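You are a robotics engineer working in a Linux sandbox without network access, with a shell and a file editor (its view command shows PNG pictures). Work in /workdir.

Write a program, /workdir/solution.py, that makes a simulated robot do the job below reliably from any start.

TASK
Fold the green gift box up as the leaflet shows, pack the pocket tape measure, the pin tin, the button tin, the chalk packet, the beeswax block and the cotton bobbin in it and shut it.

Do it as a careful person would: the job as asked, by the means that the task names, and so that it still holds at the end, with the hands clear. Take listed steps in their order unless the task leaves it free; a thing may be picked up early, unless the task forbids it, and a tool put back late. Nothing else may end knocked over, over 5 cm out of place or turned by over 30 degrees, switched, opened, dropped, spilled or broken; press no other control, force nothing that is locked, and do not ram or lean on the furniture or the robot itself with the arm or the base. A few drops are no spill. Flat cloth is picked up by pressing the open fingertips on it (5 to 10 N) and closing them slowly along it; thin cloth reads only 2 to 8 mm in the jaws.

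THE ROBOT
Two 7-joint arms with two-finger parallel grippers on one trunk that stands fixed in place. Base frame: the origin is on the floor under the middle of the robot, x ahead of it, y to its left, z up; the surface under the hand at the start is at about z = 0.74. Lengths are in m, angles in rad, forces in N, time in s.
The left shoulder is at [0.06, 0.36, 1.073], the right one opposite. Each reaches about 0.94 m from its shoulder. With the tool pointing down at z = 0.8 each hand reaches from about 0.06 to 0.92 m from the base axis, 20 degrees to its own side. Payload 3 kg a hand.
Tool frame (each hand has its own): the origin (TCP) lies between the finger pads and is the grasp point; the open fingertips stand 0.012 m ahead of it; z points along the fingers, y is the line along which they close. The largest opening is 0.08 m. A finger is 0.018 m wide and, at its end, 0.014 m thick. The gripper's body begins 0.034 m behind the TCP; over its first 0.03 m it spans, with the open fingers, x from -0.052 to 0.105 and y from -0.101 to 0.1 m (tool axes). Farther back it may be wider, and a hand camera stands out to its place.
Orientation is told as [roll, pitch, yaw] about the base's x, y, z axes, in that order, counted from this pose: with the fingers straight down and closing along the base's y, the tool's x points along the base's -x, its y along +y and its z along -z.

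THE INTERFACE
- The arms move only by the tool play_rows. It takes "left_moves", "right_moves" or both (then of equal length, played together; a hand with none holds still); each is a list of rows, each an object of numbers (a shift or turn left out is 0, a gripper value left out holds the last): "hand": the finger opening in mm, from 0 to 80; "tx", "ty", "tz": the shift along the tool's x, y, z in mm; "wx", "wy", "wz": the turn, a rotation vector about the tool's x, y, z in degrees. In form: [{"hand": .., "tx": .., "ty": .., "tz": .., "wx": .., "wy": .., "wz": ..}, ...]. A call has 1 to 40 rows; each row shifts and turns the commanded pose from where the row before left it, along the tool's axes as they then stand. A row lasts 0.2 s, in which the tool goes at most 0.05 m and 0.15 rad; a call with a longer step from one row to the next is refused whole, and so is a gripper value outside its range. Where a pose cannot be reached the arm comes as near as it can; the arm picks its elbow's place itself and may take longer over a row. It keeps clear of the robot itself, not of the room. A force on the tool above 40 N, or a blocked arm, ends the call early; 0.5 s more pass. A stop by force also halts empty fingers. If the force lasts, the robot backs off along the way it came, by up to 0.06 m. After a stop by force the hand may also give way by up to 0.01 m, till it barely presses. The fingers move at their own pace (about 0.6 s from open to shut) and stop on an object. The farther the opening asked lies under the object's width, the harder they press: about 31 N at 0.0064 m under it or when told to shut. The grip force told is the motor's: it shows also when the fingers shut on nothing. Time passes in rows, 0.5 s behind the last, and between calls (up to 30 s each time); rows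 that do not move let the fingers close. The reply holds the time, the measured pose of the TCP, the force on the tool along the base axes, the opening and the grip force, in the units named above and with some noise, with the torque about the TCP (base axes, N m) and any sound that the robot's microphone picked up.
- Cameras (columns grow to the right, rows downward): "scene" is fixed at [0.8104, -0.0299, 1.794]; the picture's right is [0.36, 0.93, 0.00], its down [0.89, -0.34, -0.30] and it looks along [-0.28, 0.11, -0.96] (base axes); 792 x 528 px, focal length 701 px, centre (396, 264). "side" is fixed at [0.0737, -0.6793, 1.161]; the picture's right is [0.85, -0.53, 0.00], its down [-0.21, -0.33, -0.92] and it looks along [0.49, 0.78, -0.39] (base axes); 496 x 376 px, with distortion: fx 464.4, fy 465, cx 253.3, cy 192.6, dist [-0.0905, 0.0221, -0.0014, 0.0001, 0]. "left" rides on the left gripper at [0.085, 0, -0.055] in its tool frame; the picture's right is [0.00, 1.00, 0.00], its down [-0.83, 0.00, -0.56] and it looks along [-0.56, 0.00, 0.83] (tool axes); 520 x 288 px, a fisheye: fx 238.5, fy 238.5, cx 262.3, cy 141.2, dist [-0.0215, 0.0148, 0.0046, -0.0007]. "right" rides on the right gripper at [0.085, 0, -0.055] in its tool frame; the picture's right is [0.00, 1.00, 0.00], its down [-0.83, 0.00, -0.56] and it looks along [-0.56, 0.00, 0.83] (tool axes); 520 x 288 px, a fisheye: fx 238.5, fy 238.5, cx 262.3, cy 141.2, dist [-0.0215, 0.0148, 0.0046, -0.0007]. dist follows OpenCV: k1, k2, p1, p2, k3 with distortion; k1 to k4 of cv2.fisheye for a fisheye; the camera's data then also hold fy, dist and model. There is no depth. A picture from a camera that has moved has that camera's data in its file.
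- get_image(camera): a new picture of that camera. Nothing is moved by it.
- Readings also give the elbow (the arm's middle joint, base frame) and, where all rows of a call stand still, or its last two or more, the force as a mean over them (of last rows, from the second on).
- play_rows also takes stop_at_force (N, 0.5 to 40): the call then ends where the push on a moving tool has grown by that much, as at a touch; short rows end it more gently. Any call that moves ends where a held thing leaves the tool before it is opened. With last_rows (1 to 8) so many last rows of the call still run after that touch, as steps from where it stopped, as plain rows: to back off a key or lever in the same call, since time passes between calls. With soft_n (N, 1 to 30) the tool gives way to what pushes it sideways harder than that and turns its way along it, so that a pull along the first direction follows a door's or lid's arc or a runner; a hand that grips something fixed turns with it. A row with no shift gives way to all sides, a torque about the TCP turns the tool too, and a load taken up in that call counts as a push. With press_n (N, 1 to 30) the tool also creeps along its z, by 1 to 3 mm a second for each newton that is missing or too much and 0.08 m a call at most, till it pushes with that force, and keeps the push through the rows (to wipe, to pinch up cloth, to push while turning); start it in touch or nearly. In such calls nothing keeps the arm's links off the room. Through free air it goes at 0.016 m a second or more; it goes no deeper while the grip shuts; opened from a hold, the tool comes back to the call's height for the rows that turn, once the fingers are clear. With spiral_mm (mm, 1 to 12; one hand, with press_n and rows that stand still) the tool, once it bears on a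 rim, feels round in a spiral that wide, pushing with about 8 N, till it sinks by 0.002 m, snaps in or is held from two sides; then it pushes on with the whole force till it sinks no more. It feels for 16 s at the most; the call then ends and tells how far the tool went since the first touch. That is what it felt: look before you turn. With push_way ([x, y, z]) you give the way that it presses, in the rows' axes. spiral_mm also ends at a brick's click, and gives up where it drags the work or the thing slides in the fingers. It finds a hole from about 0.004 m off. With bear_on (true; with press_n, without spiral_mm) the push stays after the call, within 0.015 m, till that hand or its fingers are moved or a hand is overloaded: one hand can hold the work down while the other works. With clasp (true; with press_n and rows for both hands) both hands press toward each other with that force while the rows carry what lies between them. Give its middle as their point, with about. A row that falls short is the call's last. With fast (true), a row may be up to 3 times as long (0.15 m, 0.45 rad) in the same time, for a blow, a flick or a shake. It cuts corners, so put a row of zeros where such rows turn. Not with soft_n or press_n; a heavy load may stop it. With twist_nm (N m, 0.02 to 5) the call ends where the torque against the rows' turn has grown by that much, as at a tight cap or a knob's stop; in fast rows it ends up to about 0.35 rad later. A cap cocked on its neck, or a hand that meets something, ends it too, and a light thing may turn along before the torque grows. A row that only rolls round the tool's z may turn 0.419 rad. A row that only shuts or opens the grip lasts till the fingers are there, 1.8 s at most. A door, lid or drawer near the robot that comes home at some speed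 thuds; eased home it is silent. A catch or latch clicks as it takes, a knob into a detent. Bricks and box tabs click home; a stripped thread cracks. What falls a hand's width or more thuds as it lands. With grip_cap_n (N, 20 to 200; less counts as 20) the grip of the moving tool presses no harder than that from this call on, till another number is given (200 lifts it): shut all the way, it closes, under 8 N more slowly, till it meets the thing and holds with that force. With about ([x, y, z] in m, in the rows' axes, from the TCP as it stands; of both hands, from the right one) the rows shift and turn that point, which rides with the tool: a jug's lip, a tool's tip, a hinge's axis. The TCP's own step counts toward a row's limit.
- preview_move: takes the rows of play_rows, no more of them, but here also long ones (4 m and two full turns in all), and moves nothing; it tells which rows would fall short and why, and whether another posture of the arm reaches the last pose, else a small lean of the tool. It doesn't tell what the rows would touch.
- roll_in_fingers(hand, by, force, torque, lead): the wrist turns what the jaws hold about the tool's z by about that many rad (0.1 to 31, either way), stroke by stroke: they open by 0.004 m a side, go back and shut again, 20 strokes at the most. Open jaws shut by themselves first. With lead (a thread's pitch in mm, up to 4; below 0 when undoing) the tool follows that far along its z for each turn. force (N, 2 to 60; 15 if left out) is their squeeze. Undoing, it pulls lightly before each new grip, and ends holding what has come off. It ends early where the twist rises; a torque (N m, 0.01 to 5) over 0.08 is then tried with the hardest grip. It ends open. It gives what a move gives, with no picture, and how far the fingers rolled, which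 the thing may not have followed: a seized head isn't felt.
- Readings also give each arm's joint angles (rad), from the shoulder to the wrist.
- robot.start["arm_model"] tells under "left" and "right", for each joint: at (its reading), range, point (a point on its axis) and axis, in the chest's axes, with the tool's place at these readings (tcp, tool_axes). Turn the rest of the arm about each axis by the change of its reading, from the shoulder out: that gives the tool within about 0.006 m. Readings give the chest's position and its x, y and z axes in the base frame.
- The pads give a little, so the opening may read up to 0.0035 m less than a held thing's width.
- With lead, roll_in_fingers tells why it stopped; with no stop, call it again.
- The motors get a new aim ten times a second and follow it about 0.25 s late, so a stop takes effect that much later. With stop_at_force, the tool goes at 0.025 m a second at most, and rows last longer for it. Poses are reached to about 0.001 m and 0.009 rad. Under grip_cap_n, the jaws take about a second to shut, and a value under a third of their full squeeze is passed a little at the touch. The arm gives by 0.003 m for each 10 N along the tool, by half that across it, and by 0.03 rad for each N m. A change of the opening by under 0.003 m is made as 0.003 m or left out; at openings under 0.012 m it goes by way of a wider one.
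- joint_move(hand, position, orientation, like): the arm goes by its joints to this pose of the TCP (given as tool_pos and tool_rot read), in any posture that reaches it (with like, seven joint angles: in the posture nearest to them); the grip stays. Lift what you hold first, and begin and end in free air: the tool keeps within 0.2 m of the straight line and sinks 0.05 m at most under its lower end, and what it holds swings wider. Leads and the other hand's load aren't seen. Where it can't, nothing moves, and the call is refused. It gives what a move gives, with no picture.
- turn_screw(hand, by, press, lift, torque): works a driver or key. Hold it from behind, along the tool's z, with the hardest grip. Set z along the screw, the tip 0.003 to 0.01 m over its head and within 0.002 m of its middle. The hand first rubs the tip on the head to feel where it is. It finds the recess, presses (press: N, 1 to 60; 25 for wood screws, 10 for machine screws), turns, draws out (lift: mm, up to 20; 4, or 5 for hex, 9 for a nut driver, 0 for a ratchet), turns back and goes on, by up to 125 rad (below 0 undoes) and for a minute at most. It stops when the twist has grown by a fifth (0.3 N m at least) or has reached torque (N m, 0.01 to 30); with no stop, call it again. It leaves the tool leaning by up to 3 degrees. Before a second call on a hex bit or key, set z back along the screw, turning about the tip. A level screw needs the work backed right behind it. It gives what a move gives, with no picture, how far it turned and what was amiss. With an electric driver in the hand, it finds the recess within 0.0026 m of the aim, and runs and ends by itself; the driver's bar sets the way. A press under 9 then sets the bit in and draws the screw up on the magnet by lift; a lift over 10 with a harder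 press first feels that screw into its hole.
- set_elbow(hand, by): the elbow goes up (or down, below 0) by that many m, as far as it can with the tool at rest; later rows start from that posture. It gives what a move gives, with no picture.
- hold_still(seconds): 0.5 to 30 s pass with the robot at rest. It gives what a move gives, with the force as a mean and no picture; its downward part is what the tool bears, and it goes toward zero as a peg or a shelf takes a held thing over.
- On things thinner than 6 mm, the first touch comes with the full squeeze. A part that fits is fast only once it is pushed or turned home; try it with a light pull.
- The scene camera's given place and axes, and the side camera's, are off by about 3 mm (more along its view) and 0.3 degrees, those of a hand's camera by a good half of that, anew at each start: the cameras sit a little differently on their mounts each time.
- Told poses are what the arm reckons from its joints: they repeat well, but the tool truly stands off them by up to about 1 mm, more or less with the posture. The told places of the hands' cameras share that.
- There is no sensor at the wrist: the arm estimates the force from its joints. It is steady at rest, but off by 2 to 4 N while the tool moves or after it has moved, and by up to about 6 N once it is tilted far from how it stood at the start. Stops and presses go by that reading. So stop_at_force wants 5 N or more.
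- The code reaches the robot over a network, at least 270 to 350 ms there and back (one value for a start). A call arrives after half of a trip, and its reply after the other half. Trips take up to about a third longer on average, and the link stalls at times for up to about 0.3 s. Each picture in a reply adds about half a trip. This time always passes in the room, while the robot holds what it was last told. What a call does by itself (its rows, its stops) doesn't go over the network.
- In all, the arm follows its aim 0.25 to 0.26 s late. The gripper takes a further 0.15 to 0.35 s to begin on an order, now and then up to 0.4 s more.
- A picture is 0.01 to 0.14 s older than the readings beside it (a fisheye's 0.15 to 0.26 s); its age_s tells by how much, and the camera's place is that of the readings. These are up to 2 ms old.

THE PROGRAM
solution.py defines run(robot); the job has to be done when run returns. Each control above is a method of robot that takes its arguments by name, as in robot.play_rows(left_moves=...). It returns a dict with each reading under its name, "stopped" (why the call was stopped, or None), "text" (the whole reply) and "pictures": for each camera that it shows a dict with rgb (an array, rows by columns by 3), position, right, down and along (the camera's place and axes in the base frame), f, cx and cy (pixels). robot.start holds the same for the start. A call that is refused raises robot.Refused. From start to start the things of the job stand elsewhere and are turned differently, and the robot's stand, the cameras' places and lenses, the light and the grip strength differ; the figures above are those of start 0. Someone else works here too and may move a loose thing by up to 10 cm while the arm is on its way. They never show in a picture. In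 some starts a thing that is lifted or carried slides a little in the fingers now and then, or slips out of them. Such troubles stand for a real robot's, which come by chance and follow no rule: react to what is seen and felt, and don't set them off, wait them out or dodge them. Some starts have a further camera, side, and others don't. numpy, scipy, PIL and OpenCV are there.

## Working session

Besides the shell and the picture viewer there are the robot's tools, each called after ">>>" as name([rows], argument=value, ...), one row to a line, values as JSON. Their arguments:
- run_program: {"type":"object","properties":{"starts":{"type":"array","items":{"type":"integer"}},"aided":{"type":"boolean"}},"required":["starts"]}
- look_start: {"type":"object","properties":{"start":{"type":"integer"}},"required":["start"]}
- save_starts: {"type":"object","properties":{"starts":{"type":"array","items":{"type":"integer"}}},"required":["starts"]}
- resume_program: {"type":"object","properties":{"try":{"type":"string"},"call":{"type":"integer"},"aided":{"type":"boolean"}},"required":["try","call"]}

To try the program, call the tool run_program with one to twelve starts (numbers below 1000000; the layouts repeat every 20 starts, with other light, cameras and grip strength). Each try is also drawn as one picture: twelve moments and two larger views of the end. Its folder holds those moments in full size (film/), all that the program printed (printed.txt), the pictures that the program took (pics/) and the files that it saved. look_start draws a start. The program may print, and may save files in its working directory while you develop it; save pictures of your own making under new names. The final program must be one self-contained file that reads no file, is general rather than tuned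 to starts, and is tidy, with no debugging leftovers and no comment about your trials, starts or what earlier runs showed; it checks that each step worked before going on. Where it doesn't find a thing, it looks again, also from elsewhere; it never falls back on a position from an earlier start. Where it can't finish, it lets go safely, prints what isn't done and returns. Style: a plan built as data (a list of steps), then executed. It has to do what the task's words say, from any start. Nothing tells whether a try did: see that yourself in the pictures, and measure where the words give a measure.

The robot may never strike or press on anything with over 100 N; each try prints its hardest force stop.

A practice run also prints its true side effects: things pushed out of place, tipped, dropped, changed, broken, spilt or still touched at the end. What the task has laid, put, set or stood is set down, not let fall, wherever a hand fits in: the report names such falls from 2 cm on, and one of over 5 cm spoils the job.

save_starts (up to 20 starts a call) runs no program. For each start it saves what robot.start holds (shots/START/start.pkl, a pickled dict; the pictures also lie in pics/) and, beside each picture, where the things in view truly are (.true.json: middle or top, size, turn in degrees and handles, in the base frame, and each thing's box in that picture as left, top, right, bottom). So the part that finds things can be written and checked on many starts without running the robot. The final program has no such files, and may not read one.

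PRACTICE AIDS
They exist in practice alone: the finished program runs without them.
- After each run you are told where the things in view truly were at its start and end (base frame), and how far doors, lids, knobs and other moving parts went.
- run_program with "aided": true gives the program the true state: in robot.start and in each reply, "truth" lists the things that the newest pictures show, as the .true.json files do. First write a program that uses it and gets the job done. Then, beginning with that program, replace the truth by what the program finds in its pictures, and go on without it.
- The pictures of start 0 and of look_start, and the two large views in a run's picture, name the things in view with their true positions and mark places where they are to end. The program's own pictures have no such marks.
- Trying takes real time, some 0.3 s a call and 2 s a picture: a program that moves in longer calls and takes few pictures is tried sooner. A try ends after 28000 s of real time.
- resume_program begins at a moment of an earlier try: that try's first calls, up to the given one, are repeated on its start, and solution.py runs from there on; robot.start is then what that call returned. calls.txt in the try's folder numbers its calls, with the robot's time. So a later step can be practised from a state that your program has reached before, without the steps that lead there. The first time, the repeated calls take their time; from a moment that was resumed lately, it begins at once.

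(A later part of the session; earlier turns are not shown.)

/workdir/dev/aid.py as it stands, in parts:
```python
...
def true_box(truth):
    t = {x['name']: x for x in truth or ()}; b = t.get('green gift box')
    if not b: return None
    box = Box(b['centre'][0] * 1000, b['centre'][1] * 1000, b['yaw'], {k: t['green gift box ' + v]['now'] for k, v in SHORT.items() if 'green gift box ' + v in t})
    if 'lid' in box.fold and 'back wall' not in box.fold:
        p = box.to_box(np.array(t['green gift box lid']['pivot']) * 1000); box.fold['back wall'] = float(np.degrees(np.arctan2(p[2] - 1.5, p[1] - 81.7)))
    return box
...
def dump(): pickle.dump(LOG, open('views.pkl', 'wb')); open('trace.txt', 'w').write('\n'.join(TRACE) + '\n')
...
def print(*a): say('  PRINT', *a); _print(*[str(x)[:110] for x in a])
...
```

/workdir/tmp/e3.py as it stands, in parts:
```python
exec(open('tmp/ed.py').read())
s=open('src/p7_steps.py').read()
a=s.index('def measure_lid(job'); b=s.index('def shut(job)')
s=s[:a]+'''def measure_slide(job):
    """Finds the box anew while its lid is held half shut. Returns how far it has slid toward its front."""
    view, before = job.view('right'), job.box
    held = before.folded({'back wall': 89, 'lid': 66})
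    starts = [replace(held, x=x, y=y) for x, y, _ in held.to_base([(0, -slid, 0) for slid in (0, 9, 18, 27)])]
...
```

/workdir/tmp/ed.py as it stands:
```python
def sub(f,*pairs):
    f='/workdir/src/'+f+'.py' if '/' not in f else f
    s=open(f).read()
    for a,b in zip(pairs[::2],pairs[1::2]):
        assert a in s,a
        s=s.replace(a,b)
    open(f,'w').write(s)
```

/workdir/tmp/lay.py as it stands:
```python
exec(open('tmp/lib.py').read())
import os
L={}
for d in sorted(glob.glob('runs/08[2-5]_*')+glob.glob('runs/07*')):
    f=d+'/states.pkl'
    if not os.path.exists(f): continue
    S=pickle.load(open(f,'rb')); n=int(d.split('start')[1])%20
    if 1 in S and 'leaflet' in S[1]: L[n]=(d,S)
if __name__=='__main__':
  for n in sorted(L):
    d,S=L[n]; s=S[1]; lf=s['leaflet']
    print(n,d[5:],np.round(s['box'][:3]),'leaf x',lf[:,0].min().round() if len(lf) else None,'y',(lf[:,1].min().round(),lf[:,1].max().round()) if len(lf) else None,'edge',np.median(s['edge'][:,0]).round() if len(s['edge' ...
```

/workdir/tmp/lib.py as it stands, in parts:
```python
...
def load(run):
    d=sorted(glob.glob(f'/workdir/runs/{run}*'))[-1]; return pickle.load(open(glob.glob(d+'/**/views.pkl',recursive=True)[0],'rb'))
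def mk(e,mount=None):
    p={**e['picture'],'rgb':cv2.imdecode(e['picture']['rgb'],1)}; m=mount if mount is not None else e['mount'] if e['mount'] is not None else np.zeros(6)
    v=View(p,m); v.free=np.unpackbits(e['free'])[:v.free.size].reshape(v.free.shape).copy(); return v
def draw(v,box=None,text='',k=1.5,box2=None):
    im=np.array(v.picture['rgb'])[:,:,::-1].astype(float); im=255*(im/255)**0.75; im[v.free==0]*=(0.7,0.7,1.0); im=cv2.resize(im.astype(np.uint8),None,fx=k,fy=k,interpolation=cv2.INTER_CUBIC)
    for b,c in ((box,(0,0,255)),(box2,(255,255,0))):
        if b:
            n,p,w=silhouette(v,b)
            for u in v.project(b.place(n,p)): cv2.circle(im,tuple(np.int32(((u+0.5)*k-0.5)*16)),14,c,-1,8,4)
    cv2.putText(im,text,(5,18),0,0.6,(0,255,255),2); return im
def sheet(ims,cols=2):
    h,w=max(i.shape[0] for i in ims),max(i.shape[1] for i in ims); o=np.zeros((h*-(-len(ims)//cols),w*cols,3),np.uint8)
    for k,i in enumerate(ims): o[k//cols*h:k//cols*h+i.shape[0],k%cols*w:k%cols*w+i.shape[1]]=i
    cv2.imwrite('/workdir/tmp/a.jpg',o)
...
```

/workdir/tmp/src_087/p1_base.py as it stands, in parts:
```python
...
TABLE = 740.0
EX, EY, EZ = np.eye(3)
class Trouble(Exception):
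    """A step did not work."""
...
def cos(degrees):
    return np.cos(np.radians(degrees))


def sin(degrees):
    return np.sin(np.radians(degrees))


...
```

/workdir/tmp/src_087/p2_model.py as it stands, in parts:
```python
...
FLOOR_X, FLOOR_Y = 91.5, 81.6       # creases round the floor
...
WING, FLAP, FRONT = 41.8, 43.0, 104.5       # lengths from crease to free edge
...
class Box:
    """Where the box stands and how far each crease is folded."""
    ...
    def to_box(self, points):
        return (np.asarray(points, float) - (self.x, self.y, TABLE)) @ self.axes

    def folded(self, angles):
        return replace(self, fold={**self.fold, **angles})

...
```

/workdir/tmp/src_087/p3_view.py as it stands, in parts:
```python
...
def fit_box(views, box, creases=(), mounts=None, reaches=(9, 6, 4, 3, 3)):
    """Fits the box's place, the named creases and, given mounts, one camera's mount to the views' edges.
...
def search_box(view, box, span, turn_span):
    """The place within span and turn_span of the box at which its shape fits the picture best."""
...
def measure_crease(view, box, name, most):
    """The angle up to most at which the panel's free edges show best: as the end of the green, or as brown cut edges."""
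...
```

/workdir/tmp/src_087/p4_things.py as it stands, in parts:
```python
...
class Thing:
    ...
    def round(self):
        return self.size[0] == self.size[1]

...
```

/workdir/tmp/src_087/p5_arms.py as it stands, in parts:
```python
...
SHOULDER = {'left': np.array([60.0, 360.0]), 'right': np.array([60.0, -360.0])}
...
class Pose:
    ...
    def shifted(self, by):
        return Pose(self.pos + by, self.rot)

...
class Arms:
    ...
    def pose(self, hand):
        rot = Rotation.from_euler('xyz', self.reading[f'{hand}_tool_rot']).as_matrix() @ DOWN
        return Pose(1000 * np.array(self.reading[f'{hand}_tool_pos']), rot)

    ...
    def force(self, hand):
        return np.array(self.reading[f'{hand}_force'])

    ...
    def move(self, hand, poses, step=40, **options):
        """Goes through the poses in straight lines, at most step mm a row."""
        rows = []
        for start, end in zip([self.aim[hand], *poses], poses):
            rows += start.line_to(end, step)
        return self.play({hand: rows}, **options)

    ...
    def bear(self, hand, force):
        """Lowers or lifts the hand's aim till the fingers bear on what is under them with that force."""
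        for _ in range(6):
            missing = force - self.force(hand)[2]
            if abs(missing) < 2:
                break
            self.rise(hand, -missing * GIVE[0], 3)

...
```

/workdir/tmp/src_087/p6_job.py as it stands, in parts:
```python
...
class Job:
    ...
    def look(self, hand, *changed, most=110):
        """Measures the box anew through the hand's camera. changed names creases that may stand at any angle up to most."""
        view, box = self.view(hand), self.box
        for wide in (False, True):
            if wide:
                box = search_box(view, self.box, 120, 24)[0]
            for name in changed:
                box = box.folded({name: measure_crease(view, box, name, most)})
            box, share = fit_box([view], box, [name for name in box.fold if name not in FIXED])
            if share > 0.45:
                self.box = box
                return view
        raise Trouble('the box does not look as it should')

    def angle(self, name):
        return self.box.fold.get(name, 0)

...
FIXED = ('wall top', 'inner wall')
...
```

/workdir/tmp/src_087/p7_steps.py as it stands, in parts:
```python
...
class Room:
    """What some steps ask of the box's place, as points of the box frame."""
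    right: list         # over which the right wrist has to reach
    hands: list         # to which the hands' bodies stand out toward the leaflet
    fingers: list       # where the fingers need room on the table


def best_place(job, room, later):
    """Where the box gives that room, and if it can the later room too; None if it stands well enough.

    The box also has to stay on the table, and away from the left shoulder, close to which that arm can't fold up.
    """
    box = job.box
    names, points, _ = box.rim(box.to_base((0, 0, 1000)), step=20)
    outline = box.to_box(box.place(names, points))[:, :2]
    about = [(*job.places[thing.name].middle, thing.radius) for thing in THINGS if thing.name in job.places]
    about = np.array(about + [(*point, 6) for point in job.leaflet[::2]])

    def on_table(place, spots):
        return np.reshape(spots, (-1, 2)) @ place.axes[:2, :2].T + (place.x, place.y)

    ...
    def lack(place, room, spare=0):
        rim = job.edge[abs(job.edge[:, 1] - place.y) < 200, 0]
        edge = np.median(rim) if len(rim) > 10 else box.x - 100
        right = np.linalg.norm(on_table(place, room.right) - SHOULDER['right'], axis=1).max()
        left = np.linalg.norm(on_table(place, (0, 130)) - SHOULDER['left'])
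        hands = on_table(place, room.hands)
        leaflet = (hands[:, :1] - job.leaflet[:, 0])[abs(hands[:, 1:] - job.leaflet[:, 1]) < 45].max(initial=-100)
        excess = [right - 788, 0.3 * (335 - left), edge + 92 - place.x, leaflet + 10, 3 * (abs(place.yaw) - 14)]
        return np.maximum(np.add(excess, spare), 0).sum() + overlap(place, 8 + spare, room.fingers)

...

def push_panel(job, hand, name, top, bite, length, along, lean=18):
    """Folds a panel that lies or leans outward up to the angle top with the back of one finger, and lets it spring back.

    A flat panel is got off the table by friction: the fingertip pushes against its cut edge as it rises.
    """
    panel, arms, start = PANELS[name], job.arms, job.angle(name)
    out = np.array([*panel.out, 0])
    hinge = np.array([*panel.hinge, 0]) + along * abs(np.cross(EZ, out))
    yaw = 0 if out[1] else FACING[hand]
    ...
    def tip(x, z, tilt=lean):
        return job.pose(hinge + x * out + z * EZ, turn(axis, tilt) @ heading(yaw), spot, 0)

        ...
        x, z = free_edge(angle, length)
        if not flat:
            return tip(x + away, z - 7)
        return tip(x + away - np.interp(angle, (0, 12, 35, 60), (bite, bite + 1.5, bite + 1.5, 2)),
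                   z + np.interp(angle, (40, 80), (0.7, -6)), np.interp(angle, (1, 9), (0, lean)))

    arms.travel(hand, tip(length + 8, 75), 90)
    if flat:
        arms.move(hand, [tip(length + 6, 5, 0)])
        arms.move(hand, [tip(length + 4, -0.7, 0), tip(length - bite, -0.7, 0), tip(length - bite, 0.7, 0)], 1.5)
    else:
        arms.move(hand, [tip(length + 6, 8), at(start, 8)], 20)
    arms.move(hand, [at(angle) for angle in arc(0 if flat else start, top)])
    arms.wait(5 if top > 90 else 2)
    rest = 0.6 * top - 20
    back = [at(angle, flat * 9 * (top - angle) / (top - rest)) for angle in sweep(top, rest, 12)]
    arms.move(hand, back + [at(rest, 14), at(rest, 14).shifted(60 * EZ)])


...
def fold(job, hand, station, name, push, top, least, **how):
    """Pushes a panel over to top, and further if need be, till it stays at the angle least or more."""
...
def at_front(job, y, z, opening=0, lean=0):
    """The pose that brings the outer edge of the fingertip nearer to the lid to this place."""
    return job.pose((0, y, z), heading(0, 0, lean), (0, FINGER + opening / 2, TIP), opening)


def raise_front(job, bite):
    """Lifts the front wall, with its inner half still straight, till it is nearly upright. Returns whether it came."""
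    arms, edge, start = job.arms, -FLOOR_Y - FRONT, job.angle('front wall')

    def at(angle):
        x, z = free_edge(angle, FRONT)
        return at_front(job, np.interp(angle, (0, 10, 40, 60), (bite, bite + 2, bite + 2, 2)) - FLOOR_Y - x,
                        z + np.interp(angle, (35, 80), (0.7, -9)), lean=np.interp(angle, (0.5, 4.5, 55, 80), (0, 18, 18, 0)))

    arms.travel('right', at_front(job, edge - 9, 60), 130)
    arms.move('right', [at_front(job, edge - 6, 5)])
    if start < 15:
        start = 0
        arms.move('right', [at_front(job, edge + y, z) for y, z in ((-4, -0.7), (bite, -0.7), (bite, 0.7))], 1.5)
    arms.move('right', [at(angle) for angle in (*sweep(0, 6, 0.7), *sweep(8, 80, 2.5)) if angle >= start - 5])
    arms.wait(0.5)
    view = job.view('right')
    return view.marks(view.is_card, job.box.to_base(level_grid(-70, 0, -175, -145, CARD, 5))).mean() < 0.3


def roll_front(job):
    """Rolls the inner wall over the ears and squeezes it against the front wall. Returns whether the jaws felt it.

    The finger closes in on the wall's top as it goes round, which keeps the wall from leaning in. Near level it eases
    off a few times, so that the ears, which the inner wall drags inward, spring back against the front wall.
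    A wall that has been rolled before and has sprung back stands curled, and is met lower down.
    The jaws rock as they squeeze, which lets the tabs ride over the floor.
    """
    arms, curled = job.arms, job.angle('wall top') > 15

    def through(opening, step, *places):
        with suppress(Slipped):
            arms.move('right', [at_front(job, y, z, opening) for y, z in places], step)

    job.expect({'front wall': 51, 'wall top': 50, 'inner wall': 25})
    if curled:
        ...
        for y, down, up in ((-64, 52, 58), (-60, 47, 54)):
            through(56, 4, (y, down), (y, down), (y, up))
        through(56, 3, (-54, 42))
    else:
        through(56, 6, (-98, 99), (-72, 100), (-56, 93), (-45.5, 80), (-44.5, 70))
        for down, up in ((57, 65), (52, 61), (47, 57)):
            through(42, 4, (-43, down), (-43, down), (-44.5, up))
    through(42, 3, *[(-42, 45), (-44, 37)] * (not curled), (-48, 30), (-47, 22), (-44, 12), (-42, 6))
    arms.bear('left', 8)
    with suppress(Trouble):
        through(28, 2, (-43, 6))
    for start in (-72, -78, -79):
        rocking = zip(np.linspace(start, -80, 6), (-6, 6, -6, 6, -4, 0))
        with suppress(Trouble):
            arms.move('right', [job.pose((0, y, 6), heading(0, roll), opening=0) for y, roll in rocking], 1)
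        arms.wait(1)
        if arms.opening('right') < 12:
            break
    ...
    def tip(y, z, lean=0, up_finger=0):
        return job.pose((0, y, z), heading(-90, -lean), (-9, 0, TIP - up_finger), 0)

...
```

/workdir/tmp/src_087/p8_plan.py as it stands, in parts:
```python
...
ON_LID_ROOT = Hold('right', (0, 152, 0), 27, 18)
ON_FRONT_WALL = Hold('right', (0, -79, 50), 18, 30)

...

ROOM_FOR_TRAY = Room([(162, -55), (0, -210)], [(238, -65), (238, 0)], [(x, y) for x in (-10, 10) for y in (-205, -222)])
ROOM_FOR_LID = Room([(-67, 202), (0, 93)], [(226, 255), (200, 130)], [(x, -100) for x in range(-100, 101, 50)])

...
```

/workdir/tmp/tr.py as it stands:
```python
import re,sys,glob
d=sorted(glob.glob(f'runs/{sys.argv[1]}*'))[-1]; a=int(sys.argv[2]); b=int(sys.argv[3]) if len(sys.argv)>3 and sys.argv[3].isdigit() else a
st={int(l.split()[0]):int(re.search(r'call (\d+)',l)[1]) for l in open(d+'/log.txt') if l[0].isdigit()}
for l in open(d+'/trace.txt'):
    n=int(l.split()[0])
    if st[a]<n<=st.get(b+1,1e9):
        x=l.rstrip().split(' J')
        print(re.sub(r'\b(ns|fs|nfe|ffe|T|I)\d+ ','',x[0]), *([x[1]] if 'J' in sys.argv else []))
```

View /workdir/runs/087_start245/film/10_575s.png

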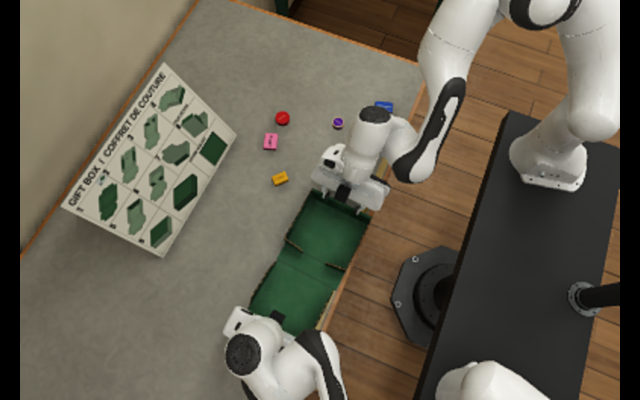

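```bash
cd /workdir && cat tmp/lib.py; python - <<'E'
import pickle,glob,numpy as np
for d in sorted(glob.glob('runs/087_*')):
    S=pickle.load(open(d+'/states.pkl','rb')); s=S[3]; x,y,yaw,_=s['box']; e=s['edge']
    rim=e[abs(e[:,1]-y+55)<80,0]
    b12=S[12]['box']; a=np.radians(b12[2]); 
    print(d[-3:],round(x),round(y),round(yaw),'edge',np.round(np.percentile(rim,[10,50,90])) if len(rim) else None,'card edge',round(x-141.5*np.cos(np.radians(yaw))+55*np.sin(np.radians(yaw))),'leaflet',round(s['leaflet'][:,0].min()) if len(s['leaflet']) else None,
      'wing pt',round(b12[0]-151*np.cos(a)-202*np.sin(a)),round(b12[1]-151*np.sin(a)+202*np.cos(a)))
E
```

```text
import sys,json,pickle,time,glob
exec(''.join(open(f).read() for f in sorted(glob.glob('/workdir/src/p*.py')))+open('/workdir/dev/aid.py').read().split('class Spy')[0])
def load(run):
    d=sorted(glob.glob(f'/workdir/runs/{run}*'))[-1]; return pickle.load(open(glob.glob(d+'/**/views.pkl',recursive=True)[0],'rb'))
def mk(e,mount=None):
    p={**e['picture'],'rgb':cv2.imdecode(e['picture']['rgb'],1)}; m=mount if mount is not None else e['mount'] if e['mount'] is not None else np.zeros(6)
    v=View(p,m); v.free=np.unpackbits(e['free'])[:v.free.size].reshape(v.free.shape).copy(); return v
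def draw(v,box=None,text='',k=1.5,box2=None):
    im=np.array(v.picture['rgb'])[:,:,::-1].astype(float); im=255*(im/255)**0.75; im[v.free==0]*=(0.7,0.7,1.0); im=cv2.resize(im.astype(np.uint8),None,fx=k,fy=k,interpolation=cv2.INTER_CUBIC)
    for b,c in ((box,(0,0,255)),(box2,(255,255,0))):
        if b:
            n,p,w=silhouette(v,b)
            for u in v.project(b.place(n,p)): cv2.circle(im,tuple(np.int32(((u+0.5)*k-0.5)*16)),14,c,-1,8,4)
    cv2.putText(im,text,(5,18),0,0.6,(0,255,255),2); return im
def sheet(ims,cols=2):
    h,w=max(i.shape[0] for i in ims),max(i.shape[1] for i in ims); o=np.zeros((h*-(-len(ims)//cols),w*cols,3),np.uint8)
    for k,i in enumerate(ims): o[k//cols*h:k//cols*h+i.shape[0],k%cols*w:k%cols*w+i.shape[1]]=i
    cv2.imwrite('/workdir/tmp/a.jpg',o)
def diff(box, t):
    d = t.to_box((box.x, box.y, TABLE))
    return f'd{d[0]:.1f},{d[1]:.1f},{box.yaw - t.yaw:.1f} ' + ' '.join(f"{AB[k]}{box.fold.get(k, 0):.0f}/{a:.0f}" for k, a in t.fold.items() if abs(a) > 3 or abs(box.fold.get(k, 0)) > 3)
240 456 229 3 edge [284. 284. 287.] card edge 318 leaflet 742 wing pt 290 355
241 467 234 -2 edge [284. 284. 284.] card edge 324 leaflet 741 wing pt 352 341
245 524 123 -8 edge [392. 413. 431.] card edge 376 leaflet 905 wing pt 399 316
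246 414 79 3 edge [230. 233. 233.] card edge 276 leaflet 644 wing pt 268 276
248 388 112 6 edge [227. 233. 233.] card edge 253 leaflet 721 wing pt 227 297
249 494 221 -4 edge [296. 383. 386.] card edge 350 leaflet 778 wing pt 348 343
252 493 126 3 edge [284. 284. 284.] card edge 354 leaflet 773 wing pt 347 323
253 513 238 -12 edge [428. 434. 434.] card edge 363 leaflet 869 wing pt 355 322
254 428 167 1 edge [284. 284. 284.] card edge 287 leaflet 688 wing pt 279 364
256 414 280 -8 edge [284. 284. 284.] card edge 266 leaflet 663 wing pt 273 344
257 464 269 -9 edge [244. 296. 305.] card edge 316 leaflet 781 wing pt 296 361
259 463 167 7 edge [302. 311. 320.] card edge 329 leaflet 804 wing pt 300 354
```

```bash
cd /workdir && python tmp/tr.py 087_start246 15 | sed -E 's/ (nbe|fbe|nw|fw|F)[0-9]+//g' | awk '$1>=337 && $1<=363 || $1>=442' | cut -c1-120; for s in 240 253 249; do python tmp/tr.py 087_start$s 15 | sed -E 's/ (nbe|fbe|nw|fw|F)[0-9]+//g' | tail -11 | head -8| cut -c1-120; done
```

```text
337 t840 447,53 fl25 L[-0,349,102]F-1,1,1w0e1 R[-1,-74,68]F-4,3,16w80e6
338 t843 447,53 fl25 L[0,345,20]F0,1,-1w0e1 R[-1,-74,68]F-3,2,17w80e6
339 t847 448,52 L7 fl70 B4 L[1,297,49]F-2,4,1w0e2 R[-1,-75,68]F-3,3,16w80e6
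340 t851 448,52 fl90 L[1,298,14]F-2,2,0w0e2 R[-1,-75,68]F-2,3,15w80e6
341 t852 448,49 fl93 L[1,295,13]F-1,4,-1w0e3 R[-0,-75,68]F-1,2,14w80e6
342 t856 448,49 fl93 L[1,294,13]F-1,4,-1w0e2 R[-1,-75,67]F-1,2,12w80e5
343 t862 449,17 fl53 L[1,264,106]F-2,-0,0w0e1 R[-2,-74,62]F-0,2,0w80e1
344 t865 449,17 fl53 L[-0,242,90]F-1,-0,-1w0e1 R[-2,-74,62]F0,2,0w80e1
345 t872 449,17 L[-0,58,182]F-1,-0,-2w0e1 R[-2,-74,62]F0,2,1w80e1
346 t877 449,17 L[-0,58,182]F-1,-0,-1w0e1 R[-2,-74,62]F0,2,1w80e1
347 t882 449,17 fl53 L[-1,231,128]F-1,-3,0w0e1 R[-2,-74,62]F1,2,0w80e1
348 t884 449,17 L[-0,363,208]F-1,-0,1w0e1 R[-2,-74,62]F0,2,1w80e1
349 t886 449,17 L[-1,330,259]F-0,-1,-1w0e1 R[-2,-75,62]F1,1,0w80e1
351 t891 449,17 fl53 L[0,349,102]F1,1,-1w0e0 R[0,-44,62]F1,2,-0w80e1
352 t892 449,17 fl53 L[-0,343,20]F-1,-0,1w0e1 R[0,-44,62]F1,1,-0w80e1
353 t896 450,8 fl52 L[0,293,49]F-1,0,-1w0e1 R[0,-44,62]F2,1,0w80e1
354 t900 451,-6 L[1,295,16]F-2,2,5w0e3 R[0,-44,62]F1,1,0w80e1
355 t902 452,-10 L[1,291,15]F-2,5,6w0e3 R[0,-44,62]F1,1,0w80e1
356 t906 452,-10 L[1,291,15]F-2,5,5w0e3 R[0,-44,62]F1,1,0w80e1
357 t911 452,-12 fl14 L[0,262,106]F0,1,-2w0e1 R[0,-44,62]F0,1,-0w80e1
358 t913 452,-12 fl14 L[0,240,91]F-3,-0,-2w0e1 R[0,-44,62]F0,1,-0w80e1
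359 t920 452,-12 L[1,57,183]F-1,-1,0w0e1 R[0,-44,62]F0,1,-1w80e1
360 t926 452,-12 L[0,57,183]F-1,-1,1w0e1 R[0,-44,62]F0,1,-1w80e1
361 t930 452,-12 L[-0,231,129]F-2,-0,1w0e1 R[0,-44,62]F1,1,0w80e1
362 t932 452,-12 L[0,362,208]F0,1,-0w0e1 R[1,-44,61]F3,1,-0w80e1
363 t935 452,-12 L[-0,329,260]F-1,2,-0w0e1 R[1,-44,61]F2,2,0w80e1
442 t1159 464,-68 fl14 L[0,350,102]F-0,1,-1w0e1 R[-2,-76,67]F-2,2,18w80e6
443 t1160 464,-68 fl14 L[1,344,19]F0,1,-1w0e1 R[-2,-76,67]F-2,2,17w80e6
444 t1164 464,-69 L6 fl73 L[0,295,48]F-2,1,-0w0e1 R[-2,-77,67]F-2,0,18w79e6
445 t1168 464,-69 fl87 L[-0,297,13]F-1,3,-0w0e1 R[-2,-77,67]F-2,0,18w79e6
446 t1170 465,-69 fl93 L[-0,293,13]F1,7,-0w0e1 R[-2,-77,67]F-2,1,18w79e6
447 t1174 465,-69 fl93 L[-0,293,13]F1,7,-0w0e1 R[-2,-77,67]F-1,0,18w79e6
448 t1179 465,-70 L14 fl52 B23 L[-0,264,106]F-1,1,-1w0e1 R[-1,-78,67]F-1,-2,18w79e6
449 t1181 465,-70 L14 fl52 B23 L[0,243,90]F-1,0,-1w0e1 R[-1,-77,67]F0,-0,17w79e6
450 t1188 465,-70 L29 fl52 B80 L[0,57,182]F-2,1,-3w0e1 R[-1,-77,67]F-1,-0,17w79e6
451 t1194 465,-70 L27 fl52 B82 L[0,57,182]F-2,1,-3w0e1 R[-1,-77,67]F-1,-0,17w79e6
452 t1198 465,-70 L13 fl52 B37 L[1,231,128]F-3,-1,-2w0e1 R[-1,-77,67]F-0,-1,17w79e6
453 t1201 465,-70 fl52 L[1,362,208]F-1,1,-0w0e1 R[-1,-77,67]F-1,0,17w79e6
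454 t1204 465,-70 fl52 L[1,329,259]F-2,1,-0w0e1 R[-1,-77,67]F0,-0,17w79e6
228 t598 452,163 L7 fl70 B4 L[-0,296,50]F0,1,-1w0e2 R[-0,-77,68]F-3,-3,16w80e7
229 t602 452,163 fl90 L[1,298,14]F1,3,-0w0e2 R[0,-77,68]F-3,-2,16w80e7
230 t604 452,163 fl93 L[0,296,13]F1,7,1w0e4 R[0,-77,68]F-3,-2,15w80e7
231 t608 452,163 fl93 L[0,296,13]F1,7,1w0e4 R[0,-77,68]F-3,-3,15w80e7
232 t613 453,161 L13 fl53 B24 L[1,265,107]F-0,0,-3w0e1 R[1,-78,68]F-3,-5,16w80e7
233 t615 453,161 L12 fl53 B24 L[1,243,91]F-0,-0,1w0e1 R[1,-78,68]F-2,-4,15w80e7
234 t622 453,161 L16 fl53 B91 L[1,58,183]F0,3,-1w0e1 R[1,-77,68]F-2,-2,15w80e7
235 t628 453,161 L16 fl53 B91 L[0,58,183]F1,3,-1w0e1 R[1,-77,68]F-2,-3,15w80e7
262 t664 534,142 L7 fl71 B4 L[1,295,49]F0,3,2w0e1 R[0,-75,68]F-0,0,15w80e8
263 t668 534,142 fl89 L[1,297,13]F1,3,1w0e2 R[0,-75,68]F-0,0,15w80e8
264 t670 534,142 fl93 L[1,295,14]F-1,7,1w0e3 R[0,-75,68]F-0,-0,15w80e8
265 t673 534,142 fl93 L[1,295,14]F-1,7,1w0e3 R[0,-75,68]F-0,-1,15w80e8
266 t679 534,140 L13 fl52 B23 L[1,265,106]F-1,-0,-1w0e1 R[1,-76,68]F-0,-4,15w80e7
267 t681 534,140 L12 fl52 B23 L[0,243,91]F1,-2,1w0e1 R[1,-76,68]F0,-3,16w80e7
268 t688 535,141 L16 fl52 B91 L[1,59,184]F0,-0,1w0e2 R[1,-76,68]F1,-3,16w80e7
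269 t694 535,141 L16 fl52 B91 L[0,58,184]F1,-1,1w0e1 R[1,-76,68]F1,-3,16w80e7
237 t604 495,136 L8 fl69 B4 L[1,297,50]F-1,5,1w0e2 R[1,-73,68]F-2,-2,17w80e9
238 t608 495,136 fl92 L[1,298,14]F-1,2,2w0e2 R[1,-73,68]F-2,-1,17w80e9
239 t609 495,135 fl93 L[1,296,14]F-0,8,2w0e4 R[1,-74,69]F-1,-3,16w80e9
240 t613 495,135 fl93 L[1,296,14]F-0,8,2w0e4 R[1,-74,69]F-1,-3,17w80e9
241 t619 495,133 L13 fl53 B23 L[0,265,106]F0,1,-3w0e1 R[1,-75,68]F-2,-4,16w80e8
242 t621 495,133 L12 fl53 B24 L[1,243,91]F-0,1,-3w0e1 R[1,-75,68]F-2,-4,16w80e8
243 t628 495,134 L16 fl53 B91 L[0,59,184]F0,1,-0w0e1 R[1,-75,68]F-2,-3,16w80e8
244 t633 495,134 L16 fl53 B91 L[0,58,184]F0,1,-0w0e1 R[1,-75,68]F-1,-3,16w80e8
```

```bash
cd /workdir && cat > tmp/shares.py <<'E'
exec(open('/workdir/tmp/lib.py').read())
import os
out=[]
for d in sorted(glob.glob(f'runs/{sys.argv[1]}*')):
    for e in load(d[5:]):
        if e['changed'] is None or not e['prior']: continue
        t=true_box(e['truth'])
        if not t: continue
        v=mk(e); box=Box(*e['prior'])
        for name in e['changed']:
            if name in t.fold: box=box.folded({name:t.fold[name]})
            elif name!='back wall': box=box.folded({name:measure_crease(v,box,name,110)})
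        b,s=fit_box([v],box,[n for n in box.fold if n not in FIXED])
        dd=t.to_box((b.x,b.y,TABLE)); d0=t.to_box((box.x,box.y,TABLE))
        out.append((d[-3:],e['n'],e['cam'][0],round(s,2),round(np.hypot(*dd[:2]),1),round(np.hypot(*d0[:2]),1)))
pickle.dump(out,open('tmp/shares.pkl','wb'))
s=np.array([o[3] for o in out]); print(len(s),np.percentile(s,[1,5,10,25,50]))
print('BAD',[o for o in out if o[4]>4.5]); print('LOW',[o for o in out if o[3]<0.7 and o[4]<=4.5])
E
time python tmp/shares.py 087
```

```text
471 [0.   0.48 0.71 0.81 0.92]
BAD [('240', 32, 'l', 0, np.float64(50.1), np.float64(50.1)), ('241', 31, 'l', np.float64(0.1), np.float64(43.0), np.float64(47.9)), ('241', 139, 'l', 0, np.float64(56.6), np.float64(56.6)), ('245', 36, 'l', np.float64(0.58), np.float64(38.2), np.float64(40.2)), ('245', 41, 'l', np.float64(0.7), np.float64(28.8), np.float64(38.2)), ('245', 46, 'r', np.float64(0.58), np.float64(23.3), np.float64(29.0)), ('245', 240, 'r', np.float64(0.52), np.float64(13.2), np.float64(26.0)), ('245', 257, 'r', np.float64(0.5), np.float64(13.5), np.float64(23.3)), ('245', 274, 'r', np.float64(0.51), np.float64(12.6), np.float64(20.5)), ('246', 350, 'l', np.float64(0.92), np.float64(9.2), np.float64(33.4)), ('246', 364, 'l', np.float64(0.83), np.float64(11.6), np.float64(32.2)), ('246', 378, 'l', np.float64(0.83), np.float64(9.4), np.float64(20.5)), ('246', 407, 'l', np.float64(0.86), np.float64(13.5), np.float64(43.2)), ('253', 30, 'l', np.float64(0.13), np.float64(38.4), np.float64(43.1)), ('253', 162, 'l', np.float64(0.11), np.float64(37.4), np.float64(46.7)), ('254', 33, 'l', np.float64(0.16), np.float64(30.5), np.float64(30.4)), ('256', 151, 'l', 0, np.float64(66.1), np.float64(66.1))]
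LOW [('240', 107, 'r', np.float64(0.38), np.float64(0.3), np.float64(2.3)), ('240', 215, 'l', np.float64(0.69), np.float64(2.0), np.float64(0.9)), ('240', 239, 'l', 0, np.float64(1.8), np.float64(1.8)), ('241', 106, 'r', np.float64(0.48), np.float64(2.1), np.float64(0.6)), ('241', 259, 'l', 0, np.float64(1.3), np.float64(1.3)), ('245', 101, 'r', np.float64(0.51), np.float64(1.3), np.float64(2.0)), ('246', 135, 'r', np.float64(0.5), np.float64(2.4), np.float64(2.8)), ('246', 153, 'r', np.float64(0.5), np.float64(1.8), np.float64(0.7)), ('246', 455, 'l', 0, np.float64(3.4), np.float64(3.4)), ('248', 102, 'r', np.float64(0.41), np.float64(0.4), np.float64(2.5)), ('249', 114, 'r', np.float64(0.46), np.float64(2.6), np.float64(1.4)), ('249', 223, 'l', np.float64(0.68), np.float64(1.2), np.float64(1.1)), ('249', 248, 'l', 0, np.float64(2.7), np.float64(2.7)), ('252', 97, 'r', np.float64(0.48), np.float64(3.0), np.float64(0.8)), ('252', 225, 'l', 0, np.float64(2.9), np.float64(2.9)), ('253', 130, 'r', np.float64(0.51), np.float64(1.4), np.float64(2.1)), ('253', 273, 'l', 0, np.float64(2.5), np.float64(2.5)), ('254', 128, 'r', np.float64(0.49), np.float64(1.7), np.float64(0.9)), ('254', 200, 'r', np.float64(0.66), np.float64(0.9), np.float64(1.4)), ('254', 207, 'r', np.float64(0.67), np.float64(1.9), np.float64(0.8)), ('254', 223, 'l', np.float64(0.63), np.float64(0.1), np.float64(1.4)), ('254', 231, 'l', np.float64(0.63), np.float64(0.9), np.float64(0.9)), ('254', 255, 'l', 0, np.float64(1.8), np.float64(1.8)), ('256', 118, 'r', np.float64(0.47), np.float64(1.7), np.float64(3.2)), ('256', 267, 'l', 0, np.float64(0.9), np.float64(0.9)), ('256', 363, 'r', np.float64(0.66), np.float64(2.9), np.float64(2.4)), ('257', 88, 'r', np.float64(0.46), np.float64(1.1), np.float64(1.0)), ('257',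 235, 'l', 0, np.float64(2.0), np.float64(2.0)), ('259', 84, 'r', np.float64(0.44), np.float64(2.5), np.float64(0.1)), ('259', 205, 'l', 0, np.float64(1.3), np.float64(1.3)), ('259', 301, 'r', np.float64(0.67), np.float64(0.7), np.float64(0.0))]
real	3m30.902s
user	3m30.262s
sys	0m0.431s
```

```bash
cd /workdir && cat > tmp/sh2.py <<'E'
exec(open('/workdir/tmp/lib.py').read())
out=pickle.load(open('tmp/shares.pkl','rb')); ims=[]
def fit(v,box,changed,most):
    for name in changed: box=box.folded({name:measure_crease(v,box,name,most)})
    return fit_box([v],box,[n for n in box.fold if n not in FIXED])
cur=None
for r,n,c,s,err,e0 in out:
    if err>4.5 or s<0.8:
        if cur!=r: L=load('087_start'+r); cur=r
        e=next(x for x in L if x['n']==n); v=mk(e); t=true_box(e['truth']); box=Box(*e['prior']); most=56 if e['changed']==('front wall',) else 110
        t0=time.time(); a=fit(v,box,e['changed'],most); sb,sc=search_box(v,box,120,24); b=fit(v,sb,e['changed'],most)
        E=lambda b: np.hypot(b.x-t.x,b.y-t.y)
        if E(a[0])>4.5 or E(b[0])>4.5 or a[1]<0.6: print(r,n,c,e['changed'],f'local {a[1]:.2f} e{E(a[0]):.0f} | wide {b[1]:.2f} e{E(b[0]):.0f} (search e{E(sb):.0f}) {time.time()-t0:.1f}s')
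        if (r,n) in (('240',107),('259',84)): ims.append(draw(v,a[0],f'{r} {n}'))
sheet(ims)
E
time python tmp/sh2.py
```

```text
240 32 l () local 0.00 e50 | wide 1.00 e2 (search e1) 0.7s
240 184 r ('near wing',) local 0.79 e1 | wide 0.29 e83 (search e85) 1.8s
240 239 l ('back wall', 'flap') local 0.78 e3 | wide 0.58 e156 (search e154) 3.8s
241 31 l () local 0.10 e43 | wide 1.00 e1 (search e2) 0.8s
241 139 l () local 0.00 e57 | wide 0.97 e1 (search e5) 0.8s
241 202 r ('near wing',) local 0.73 e1 | wide 0.19 e87 (search e86) 1.7s
241 259 l ('back wall', 'flap') local 0.74 e2 | wide 0.24 e86 (search e90) 4.0s
245 36 l () local 0.58 e38 | wide 1.00 e3 (search e4) 0.9s
245 41 l () local 0.70 e29 | wide 1.00 e3 (search e23) 0.8s
245 46 r ('far side',) local 0.60 e20 | wide 0.92 e2 (search e5) 2.1s
245 240 r () local 0.52 e13 | wide 0.96 e1 (search e4) 1.1s
245 257 r () local 0.50 e13 | wide 0.95 e0 (search e1) 1.1s
245 274 r () local 0.51 e13 | wide 0.95 e1 (search e1) 1.1s
246 234 r ('near wing',) local 0.75 e4 | wide 0.27 e81 (search e82) 1.8s
246 364 l ('back wall', 'flap') local 0.81 e14 | wide 0.80 e14 (search e35) 3.9s
246 378 l ('back wall', 'flap') local 0.88 e6 | wide 0.88 e6 (search e21) 3.9s
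246 407 l ('back wall', 'flap') local 0.74 e16 | wide 0.79 e11 (search e25) 3.9s
246 455 l ('back wall', 'flap') local 0.99 e4 | wide 0.39 e143 (search e141) 3.8s
249 248 l ('back wall', 'flap') local 0.73 e3 | wide 0.35 e161 (search e156) 3.9s
252 225 l ('back wall', 'flap') local 0.86 e2 | wide 0.44 e128 (search e127) 4.0s
253 30 l () local 0.13 e38 | wide 0.99 e2 (search e3) 0.8s
253 162 l () local 0.11 e37 | wide 0.95 e1 (search e5) 0.9s
253 273 l ('back wall', 'flap') local 0.57 e5 | wide 0.44 e160 (search e157) 3.8s
254 33 l () local 0.16 e30 | wide 1.00 e1 (search e1) 0.8s
254 200 r ('near wing',) local 0.66 e1 | wide 0.00 e86 (search e86) 1.6s
254 231 l ('flap',) local 0.62 e1 | wide 0.60 e5 (search e10) 1.9s
254 255 l ('back wall', 'flap') local 0.70 e6 | wide 0.55 e139 (search e140) 4.3s
256 151 l () local 0.00 e66 | wide 0.94 e1 (search e5) 0.9s
256 211 r ('near wing',) local 0.77 e3 | wide 0.22 e79 (search e81) 2.0s
256 267 l ('back wall', 'flap') local 0.81 e0 | wide 0.00 e129 (search e129) 4.5s
257 235 l ('back wall', 'flap') local 0.89 e2 | wide 0.52 e149 (search e147) 4.5s
259 205 l ('back wall', 'flap') local 0.66 e4 | wide 0.28 e140 (search e137) 4.5s
real	3m7.302s
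user	3m6.082s
sys	0m0.975s
```

```bash
cd /workdir && for x in "245 116" "252 111" "253 143" "259 98" "246 167"; do set -- $x; awk -v n=$2 '$1>=n-2 && $1<=n+1' runs/087_start$1/trace.txt | sed -E 's/ J.*//; s/\b(ns|fs)[0-9]+ //g' | cut -c1-150; grep -E "^  ! $2 " runs/087_start$1/log.txt | cut -c1-150; done;  awk '$1>=118 && $1<=122' runs/087_start257/trace.txt | sed -E 's/\b(ns|fs|nfe|ffe|T|I|F)[0-9]+ //g' | cut -c1-200; cat tmp/room.py
```

```text
114 t298 526,125 nfe90 ffe90 F89 T97 I63 L[-1,147,17]F2,1,9w80e4 R[1,-76,20]F-1,3,4w42e3
115 t300 526,119 nfe90 ffe90 F89 T96 I63 L[-2,148,17]F-1,3,9w80e3 R[1,-74,19]F-0,-6,3w27e3
116 t301 527,123 nfe90 ffe90 F89 T84 I81 L[-2,148,17]F1,0,3w80e3 R[2,-72,20]F-0,-2,2w22e8
117 t303 527,123 nfe90 ffe90 F89 T83 I83 L[-2,148,17]F1,1,2w80e0 R[2,-73,20]F0,-1,2w21e1
  ! 116 stopped in row 3 (left hand): the force on the tool passed its limit at 40 N 
109 t284 499,126 nfe90 ffe90 F89 T96 I60 L[0,147,17]F-1,2,8w79e3 R[0,-76,19]F-2,1,4w43e1
110 t285 498,124 nfe90 ffe90 F89 T95 I62 L[-0,146,17]F-0,1,8w80e3 R[-0,-72,19]F-2,-2,4w28e2
111 t286 498,124 nfe90 ffe90 F89 T91 I71 L[-0,147,17]F-2,-1,-1w80e3 R[-0,-73,19]F0,0,2w25e7
112 t288 499,125 nfe90 ffe90 F89 T90 I72 L[-0,147,17]F-2,0,-2w80e0 R[0,-73,19]F0,-0,-0w25e0
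  ! 111 stopped in row 3 (left hand): the force on the tool passed its limit at 40 N 
141 t363 518,240 nfe90 ffe90 F89 T97 I61 L[1,147,17]F-2,0,24w80e8 R[0,-76,21]F2,1,5w43e3
142 t364 518,240 nfe90 ffe90 F89 T97 I62 L[1,147,17]F2,1,9w80e3 R[0,-76,20]F2,1,5w43e2
143 t365 516,231 nfe90 ffe90 F89 T96 I59 L[0,146,17]F1,-1,2w80e3 R[0,-75,19]F2,-3,1w30e4
144 t371 517,236 nfe90 ffe90 F90 T80 I100 L[0,147,17]F0,-2,3w80e0 R[0,-80,20]F3,1,4w9e2
  ! 143 stopped in row 2 (left hand): the force on the tool passed its limit at 40 N 
96 t252 466,169 nfe90 ffe90 F89 T97 I62 L[-2,147,17]F1,2,9w80e3 R[0,-77,20]F-0,2,4w42e2
97 t254 467,162 nfe90 ffe90 F89 T96 I60 L[-2,147,17]F-1,2,9w80e3 R[0,-75,19]F-1,-8,3w29e4
98 t256 467,165 nfe90 ffe90 F89 T89 I73 L[-2,148,18]F-2,1,-2w80e4 R[0,-74,19]F0,1,-0w24e6
99 t257 467,165 nfe90 ffe90 F89 T89 I74 L[-2,148,18]F-1,1,-1w80e1 R[1,-75,19]F0,-0,-0w24e1
  ! 98 stopped in row 3 (left hand): the force on the tool passed its limit at 40 N 
165 t414 431,87 nfe90 ffe90 F89 T97 I62 L[1,150,18]F-1,-1,8w80e2 R[0,-77,20]F-0,3,1w42e2
166 t416 432,81 nfe90 ffe90 F89 T96 I61 L[1,150,18]F-1,1,6w80e2 R[1,-74,19]F0,-6,1w28e4
167 t419 432,87 nfe90 ffe90 F90 T72 I108 L[1,153,18]F0,1,-1w80e4 R[1,-77,22]F-0,1,-0w9e5
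168 t421 433,86 nfe90 ffe90 F90 T72 I108 L[1,151,18]F-0,-0,0w80e2 R[1,-78,22]F0,-0,0w9e1
  ! 167 stopped in row 13 (left hand): the force on the tool passed its limit at 40 N 
118 t315 467,269 L[103,215,15]F-2,-1,11w76e6 R[0,-198,199]F-1,-1,0w0e0 J1.74,-1.38,-1.91,2.06,-1.55,1.19,0.48/0.02,0.37,0.86,2.10,-0.39,0.83,-0.31
119 t316 467,269 L[103,215,15]F-3,-1,13w76e7 R[0,-198,199]F-1,-1,0w0e0 J1.74,-1.38,-1.91,2.06,-1.55,1.18,0.48/0.02,0.37,0.86,2.10,-0.39,0.83,-0.31
120 t321 444,186 L[74,120,15]F1,-1,0w76e37 R[0,-198,199]F0,-2,0w0e0 J1.78,-1.36,-1.91,2.23,-1.61,1.18,0.81/0.02,0.37,0.86,2.10,-0.39,0.83,-0.31
121 t323 444,186 L[103,215,27]F-0,-0,0w76e0 R[-5,-94,199]F0,-2,1w0e0 J1.77,-1.34,-1.89,2.24,-1.58,1.19,0.80/0.02,0.37,0.86,2.10,-0.39,0.83,-0.31
122 t327 444,186 L[0,129,220]F-0,0,-0w0e1 R[-5,-94,199]F-0,-0,0w0e0 J1.59,-1.39,-1.32,2.58,-1.27,1.55,-0.55/0.02,0.37,0.86,2.10,-0.39,0.83,-0.31
exec(open('tmp/lay.py').read().split("if __name__")[0])
def mkjob(s):
    job=type('J',(),{})(); job.box=Box(*s['box']); job.edge=s['edge']; job.leaflet=s['leaflet']; job.places={k:Sighting(*v) for k,v in s['places'].items()}; return job
def dist(b,p,h): return round(np.linalg.norm(b.to_base((*p,0))[:2]-SHOULDER[h]))
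RB=globals().get('ROOM_FOR_LID') or Room([(-67,202),(0,93)],[(0,130)],[(226,255),(200,130)],[(x,-100) for x in (-100,-50,0,50,100)])
def gap(job,b):
    o=[]
    for t in THINGS:
        p=b.to_box((*job.places[t.name].middle,0)); o.append(np.hypot(max(abs(p[0])-93,0),max(abs(p[1]-100)-183,0))-t.radius)
    return round(min(o))
if __name__=='__main__':
  for n in sorted(L):
    d,S=L[n]; job=mkjob(S[1]); b0=job.box
    a=job.box=best_place(job,ROOM_FOR_TRAY,RB) or b0
    a=job.box=job.box.folded({n:90 for n in ('far side','near side','far front ear','near front ear','front wall')}).folded({'wall top':82,'inner wall':98})
    b=best_place(job,RB,RB) or a
    lf=job.leaflet; h=b.to_base((226,255,0)); 
    print(n,np.round([b0.x,b0.y,b0.yaw]),'->',np.round([a.x,a.y,a.yaw]),'->',np.round([b.x,b.y,b.yaw]),'R',dist(b,(-67,202),'right'),'L',dist(a,(0,130),'left'),dist(b,(0,130),'left'),'gap',gap(job,b),'edge',round(b.x-np.median(job.edge[:,0])),'leaf',round(lf[abs(lf[:,1]-h[1])<45,0].min(initial=2000)-h[0]))
```

```bash
cd /workdir && cat tmp/ed.py && cat tmp/lay.py | head -20 && python - <<'E'
exec(open('tmp/ed.py').read())
sub('p6_job','''        view, box = self.view(hand), self.box
        for wide in (False, True):
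            if wide:
                box = search_box(view, self.box, 120, 24)[0]
            for name in changed:
                box = box.folded({name: measure_crease(view, box, name, most)})
            box, share = fit_box([view], box, [name for name in box.fold if name not in FIXED])
            if share > 0.45:
                self.box = box
                return view
        raise Trouble('the box does not look as it should')
''','''        def fit(box):
            for name in changed:
                box = box.folded({name: measure_crease(view, box, name, most)})
            return fit_box([view], box, [name for name in box.fold if name not in FIXED])

        if self.holding and self.arms.force(self.holding.hand)[2] < self.holding.force / 3:
            raise Trouble('the fingers no longer bear on the box')
        view = self.view(hand)
        box, share = fit(self.box)
        if share < 0.85:
            moved, moved_share = fit(search_box(view, self.box, 120, 24)[0])
            if moved_share > max(share + 0.15, 0.6):
                box, share = moved, moved_share
        if share < 0.45:
            raise Trouble('the box does not look as it should')
        self.box = box
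        return view
''')
sub('p7_steps','''    right: list         # over which the right wrist has to reach
''','''    right: list         # over which the right wrist has to reach
    left: tuple         # which has to be well away from the left shoulder, close to which that arm can't fold up
''','''    """Where the box gives that room, and if it can the later room too; None if it stands well enough.

    The box also has to stay on the table, and away from the left shoulder, close to which that arm can't fold up.
    """
''','''    """Where on the table the box gives that room, and if it can the later room too; None if it stands well enough."""
''','''on_table(place, (0, 130)) - SHOULDER['left'])''','''on_table(place, room.left) - SHOULDER['left'])''',
'0.3 * (335 - left)','0.5 * (365 - left)',
'''def push_panel(job''','''def feel_table(job, hand, pose):
    """How far above this pose the fingertip meets the table. It must only skim the top as it pushes, or it would jam."""
    job.arms.move(hand, [pose.shifted(5 * EZ)])
    job.arms.move(hand, [pose.shifted(-3.5 * EZ)] * 2, 2)
    height = job.arms.pose(hand).pos[2] - pose.pos[2]
    return height if height > -2.3 else 0.4


def push_panel(job''',
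'''        arms.move(hand, [tip(length + 6, 5, 0)])
        arms.move(hand, [tip(length + 4, -0.7, 0), tip(length - bite, -0.7, 0), tip(length - bite, 0.7, 0)], 1.5)
''','''        hinge = hinge + feel_table(job, hand, tip(length + 6, 0, 0)) * EZ
        arms.move(hand, [tip(length + 6, 0.4, 0), tip(length - bite, 0.4, 0)], 1.5)
''',
'''    arms, edge, start = job.arms, -FLOOR_Y - FRONT, job.angle('front wall')
''','''    arms, edge, start, level = job.arms, -FLOOR_Y - FRONT, job.angle('front wall'), 0
''','''                        z + np.interp(angle, (35, 80), (0.7, -9)), lean''','''                        z + np.interp(angle, (35, 80), (level + 0.7, -9)), lean''',
'''    arms.move('right', [at_front(job, edge - 6, 5)])
    if start < 15:
        start = 0
        arms.move('right', [at_front(job, edge + y, z) for y, z in ((-4, -0.7), (bite, -0.7), (bite, 0.7))], 1.5)
''','''    if start < 15:
        start, level = 0, feel_table(job, 'right', at_front(job, edge - 6, 0))
        arms.move('right', [at_front(job, edge + y, level + 0.4) for y in (-6, bite)], 1.5)
    else:
        arms.move('right', [at_front(job, edge - 6, 5)])
''',
'''    arms.bear('left', 8)
''','''    arms.move('left', [arms.pose('left').shifted(2.5 * EZ)], 4)
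''','''    The jaws rock as they squeeze, which lets the tabs ride over the floor.
''','''    The box is left free to follow the jaws, which rock as they squeeze so that the tabs ride over the floor.
''')
sub('p8_plan','(0, -79, 50), 18, 30','(0, -81.5, 50), 18, 30',
'Room([(162, -55), (0, -210)], [','Room([(162, -55), (0, -210)], (30, 130), [',
'Room([(-67, 202), (0, 93)], [','Room([(-67, 202), (0, 93)], (14, 278), [')
E
sed -i 's/dist(b,(0,130),.left.)/dist(b,(14,278),"left")/' tmp/room.py; time python tmp/room.py
```

```text
def sub(f,*pairs):
    f='/workdir/src/'+f+'.py' if '/' not in f else f
    s=open(f).read()
    for a,b in zip(pairs[::2],pairs[1::2]):
        assert a in s,a
        s=s.replace(a,b)
    open(f,'w').write(s)
exec(open('tmp/lib.py').read())
import os
L={}
for d in sorted(glob.glob('runs/08[2-5]_*')+glob.glob('runs/07*')):
    f=d+'/states.pkl'
    if not os.path.exists(f): continue
    S=pickle.load(open(f,'rb')); n=int(d.split('start')[1])%20
    if 1 in S and 'leaflet' in S[1]: L[n]=(d,S)
if __name__=='__main__':
  for n in sorted(L):
    d,S=L[n]; s=S[1]; lf=s['leaflet']
    print(n,d[5:],np.round(s['box'][:3]),'leaf x',lf[:,0].min().round() if len(lf) else None,'y',(lf[:,1].min().round(),lf[:,1].max().round()) if len(lf) else None,'edge',np.median(s['edge'][:,0]).round() if len(s['edge']) else None,[tuple(np.round(S[k]['box'][:3]).astype(int).tolist()) for k in (2,10,14) if k in S])
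0 [571. 203.  -5.] -> [440 240   0] -> [450 150   4] R 771 L 380 391 gap 33 edge 166 leaf 1342
1 [544. 173.  33.] -> [440 240   0] -> [510 120   4] R 771 L 380 446 gap 41 edge 226 leaf 25
2 [576. 107.   1.] -> [480 120   0] -> [480 120   0] R 768 L 434 436 gap 158 edge 148 leaf 32
3 [624. 159.  13.] -> [500 195  -4] -> [490 120   0] R 773 L 450 446 gap 98 edge 107 leaf 88
4 [506. 113. -20.] -> [490 120   0] -> [490 120   0] R 773 L 444 446 gap 156 edge 158 leaf 1284
5 [589. 187. -24.] -> [530  90   0] -> [530  90   0] R 766 L 490 484 gap 77 edge 96 leaf 201
6 [466.  37.  12.] -> [400  90   0] -> [420 165   4] R 774 L 368 364 gap 200 edge 187 leaf 22
7 [570.  37.   1.] -> [490  60   4] -> [490  60   4] R 709 L 454 425 gap 176 edge 107 leaf 32
8 [388. 112.   7.] -> [388. 112.   7.] -> [440 120   0] R 750 L 334 396 gap 126 edge 210 leaf 354
9 [563. 164.  25.] -> [480 240  -8] -> [490 120   0] R 773 L 438 446 gap 50 edge 107 leaf 117
10 [542. 231. -51.] -> [450 150   4] -> [450 150   4] R 771 L 389 391 gap 75 edge 115 leaf 1342
11 [502.  94.   2.] -> [502.  94.   2.] -> [502.  94.   2.] R 750 L 459 448 gap 105 edge 167 leaf 1280
13 [602. 269.  30.] -> [510 240 -12] -> [540 135  12] R 774 L 477 439 gap 39 edge 109 leaf 224
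15 [636. 103.   8.] -> [530  90   0] -> [530  90   0] R 766 L 490 484 gap 155 edge 198 leaf 32
16 [510. 207.  19.] -> [410 240  -8] -> [390 150  -4] R 768 L 368 369 gap 67 edge 109 leaf 25
17 [463. 271.  -8.] -> [463. 271.  -8.] -> [440 135   0] R 764 L 424 398 gap 29 edge 111 leaf 117
18 [570. 181.  12.] -> [490 255 -12] -> [490 150   8] R 777 L 458 411 gap 43 edge 107 leaf 1322
19 [464. 166.   8.] -> [464. 166.   8.] -> [464. 166.   8.] R 781 L 393 390 gap 147 edge 150 leaf 323
real	1m15.777s
user	1m15.662s
sys	0m0.027s
```

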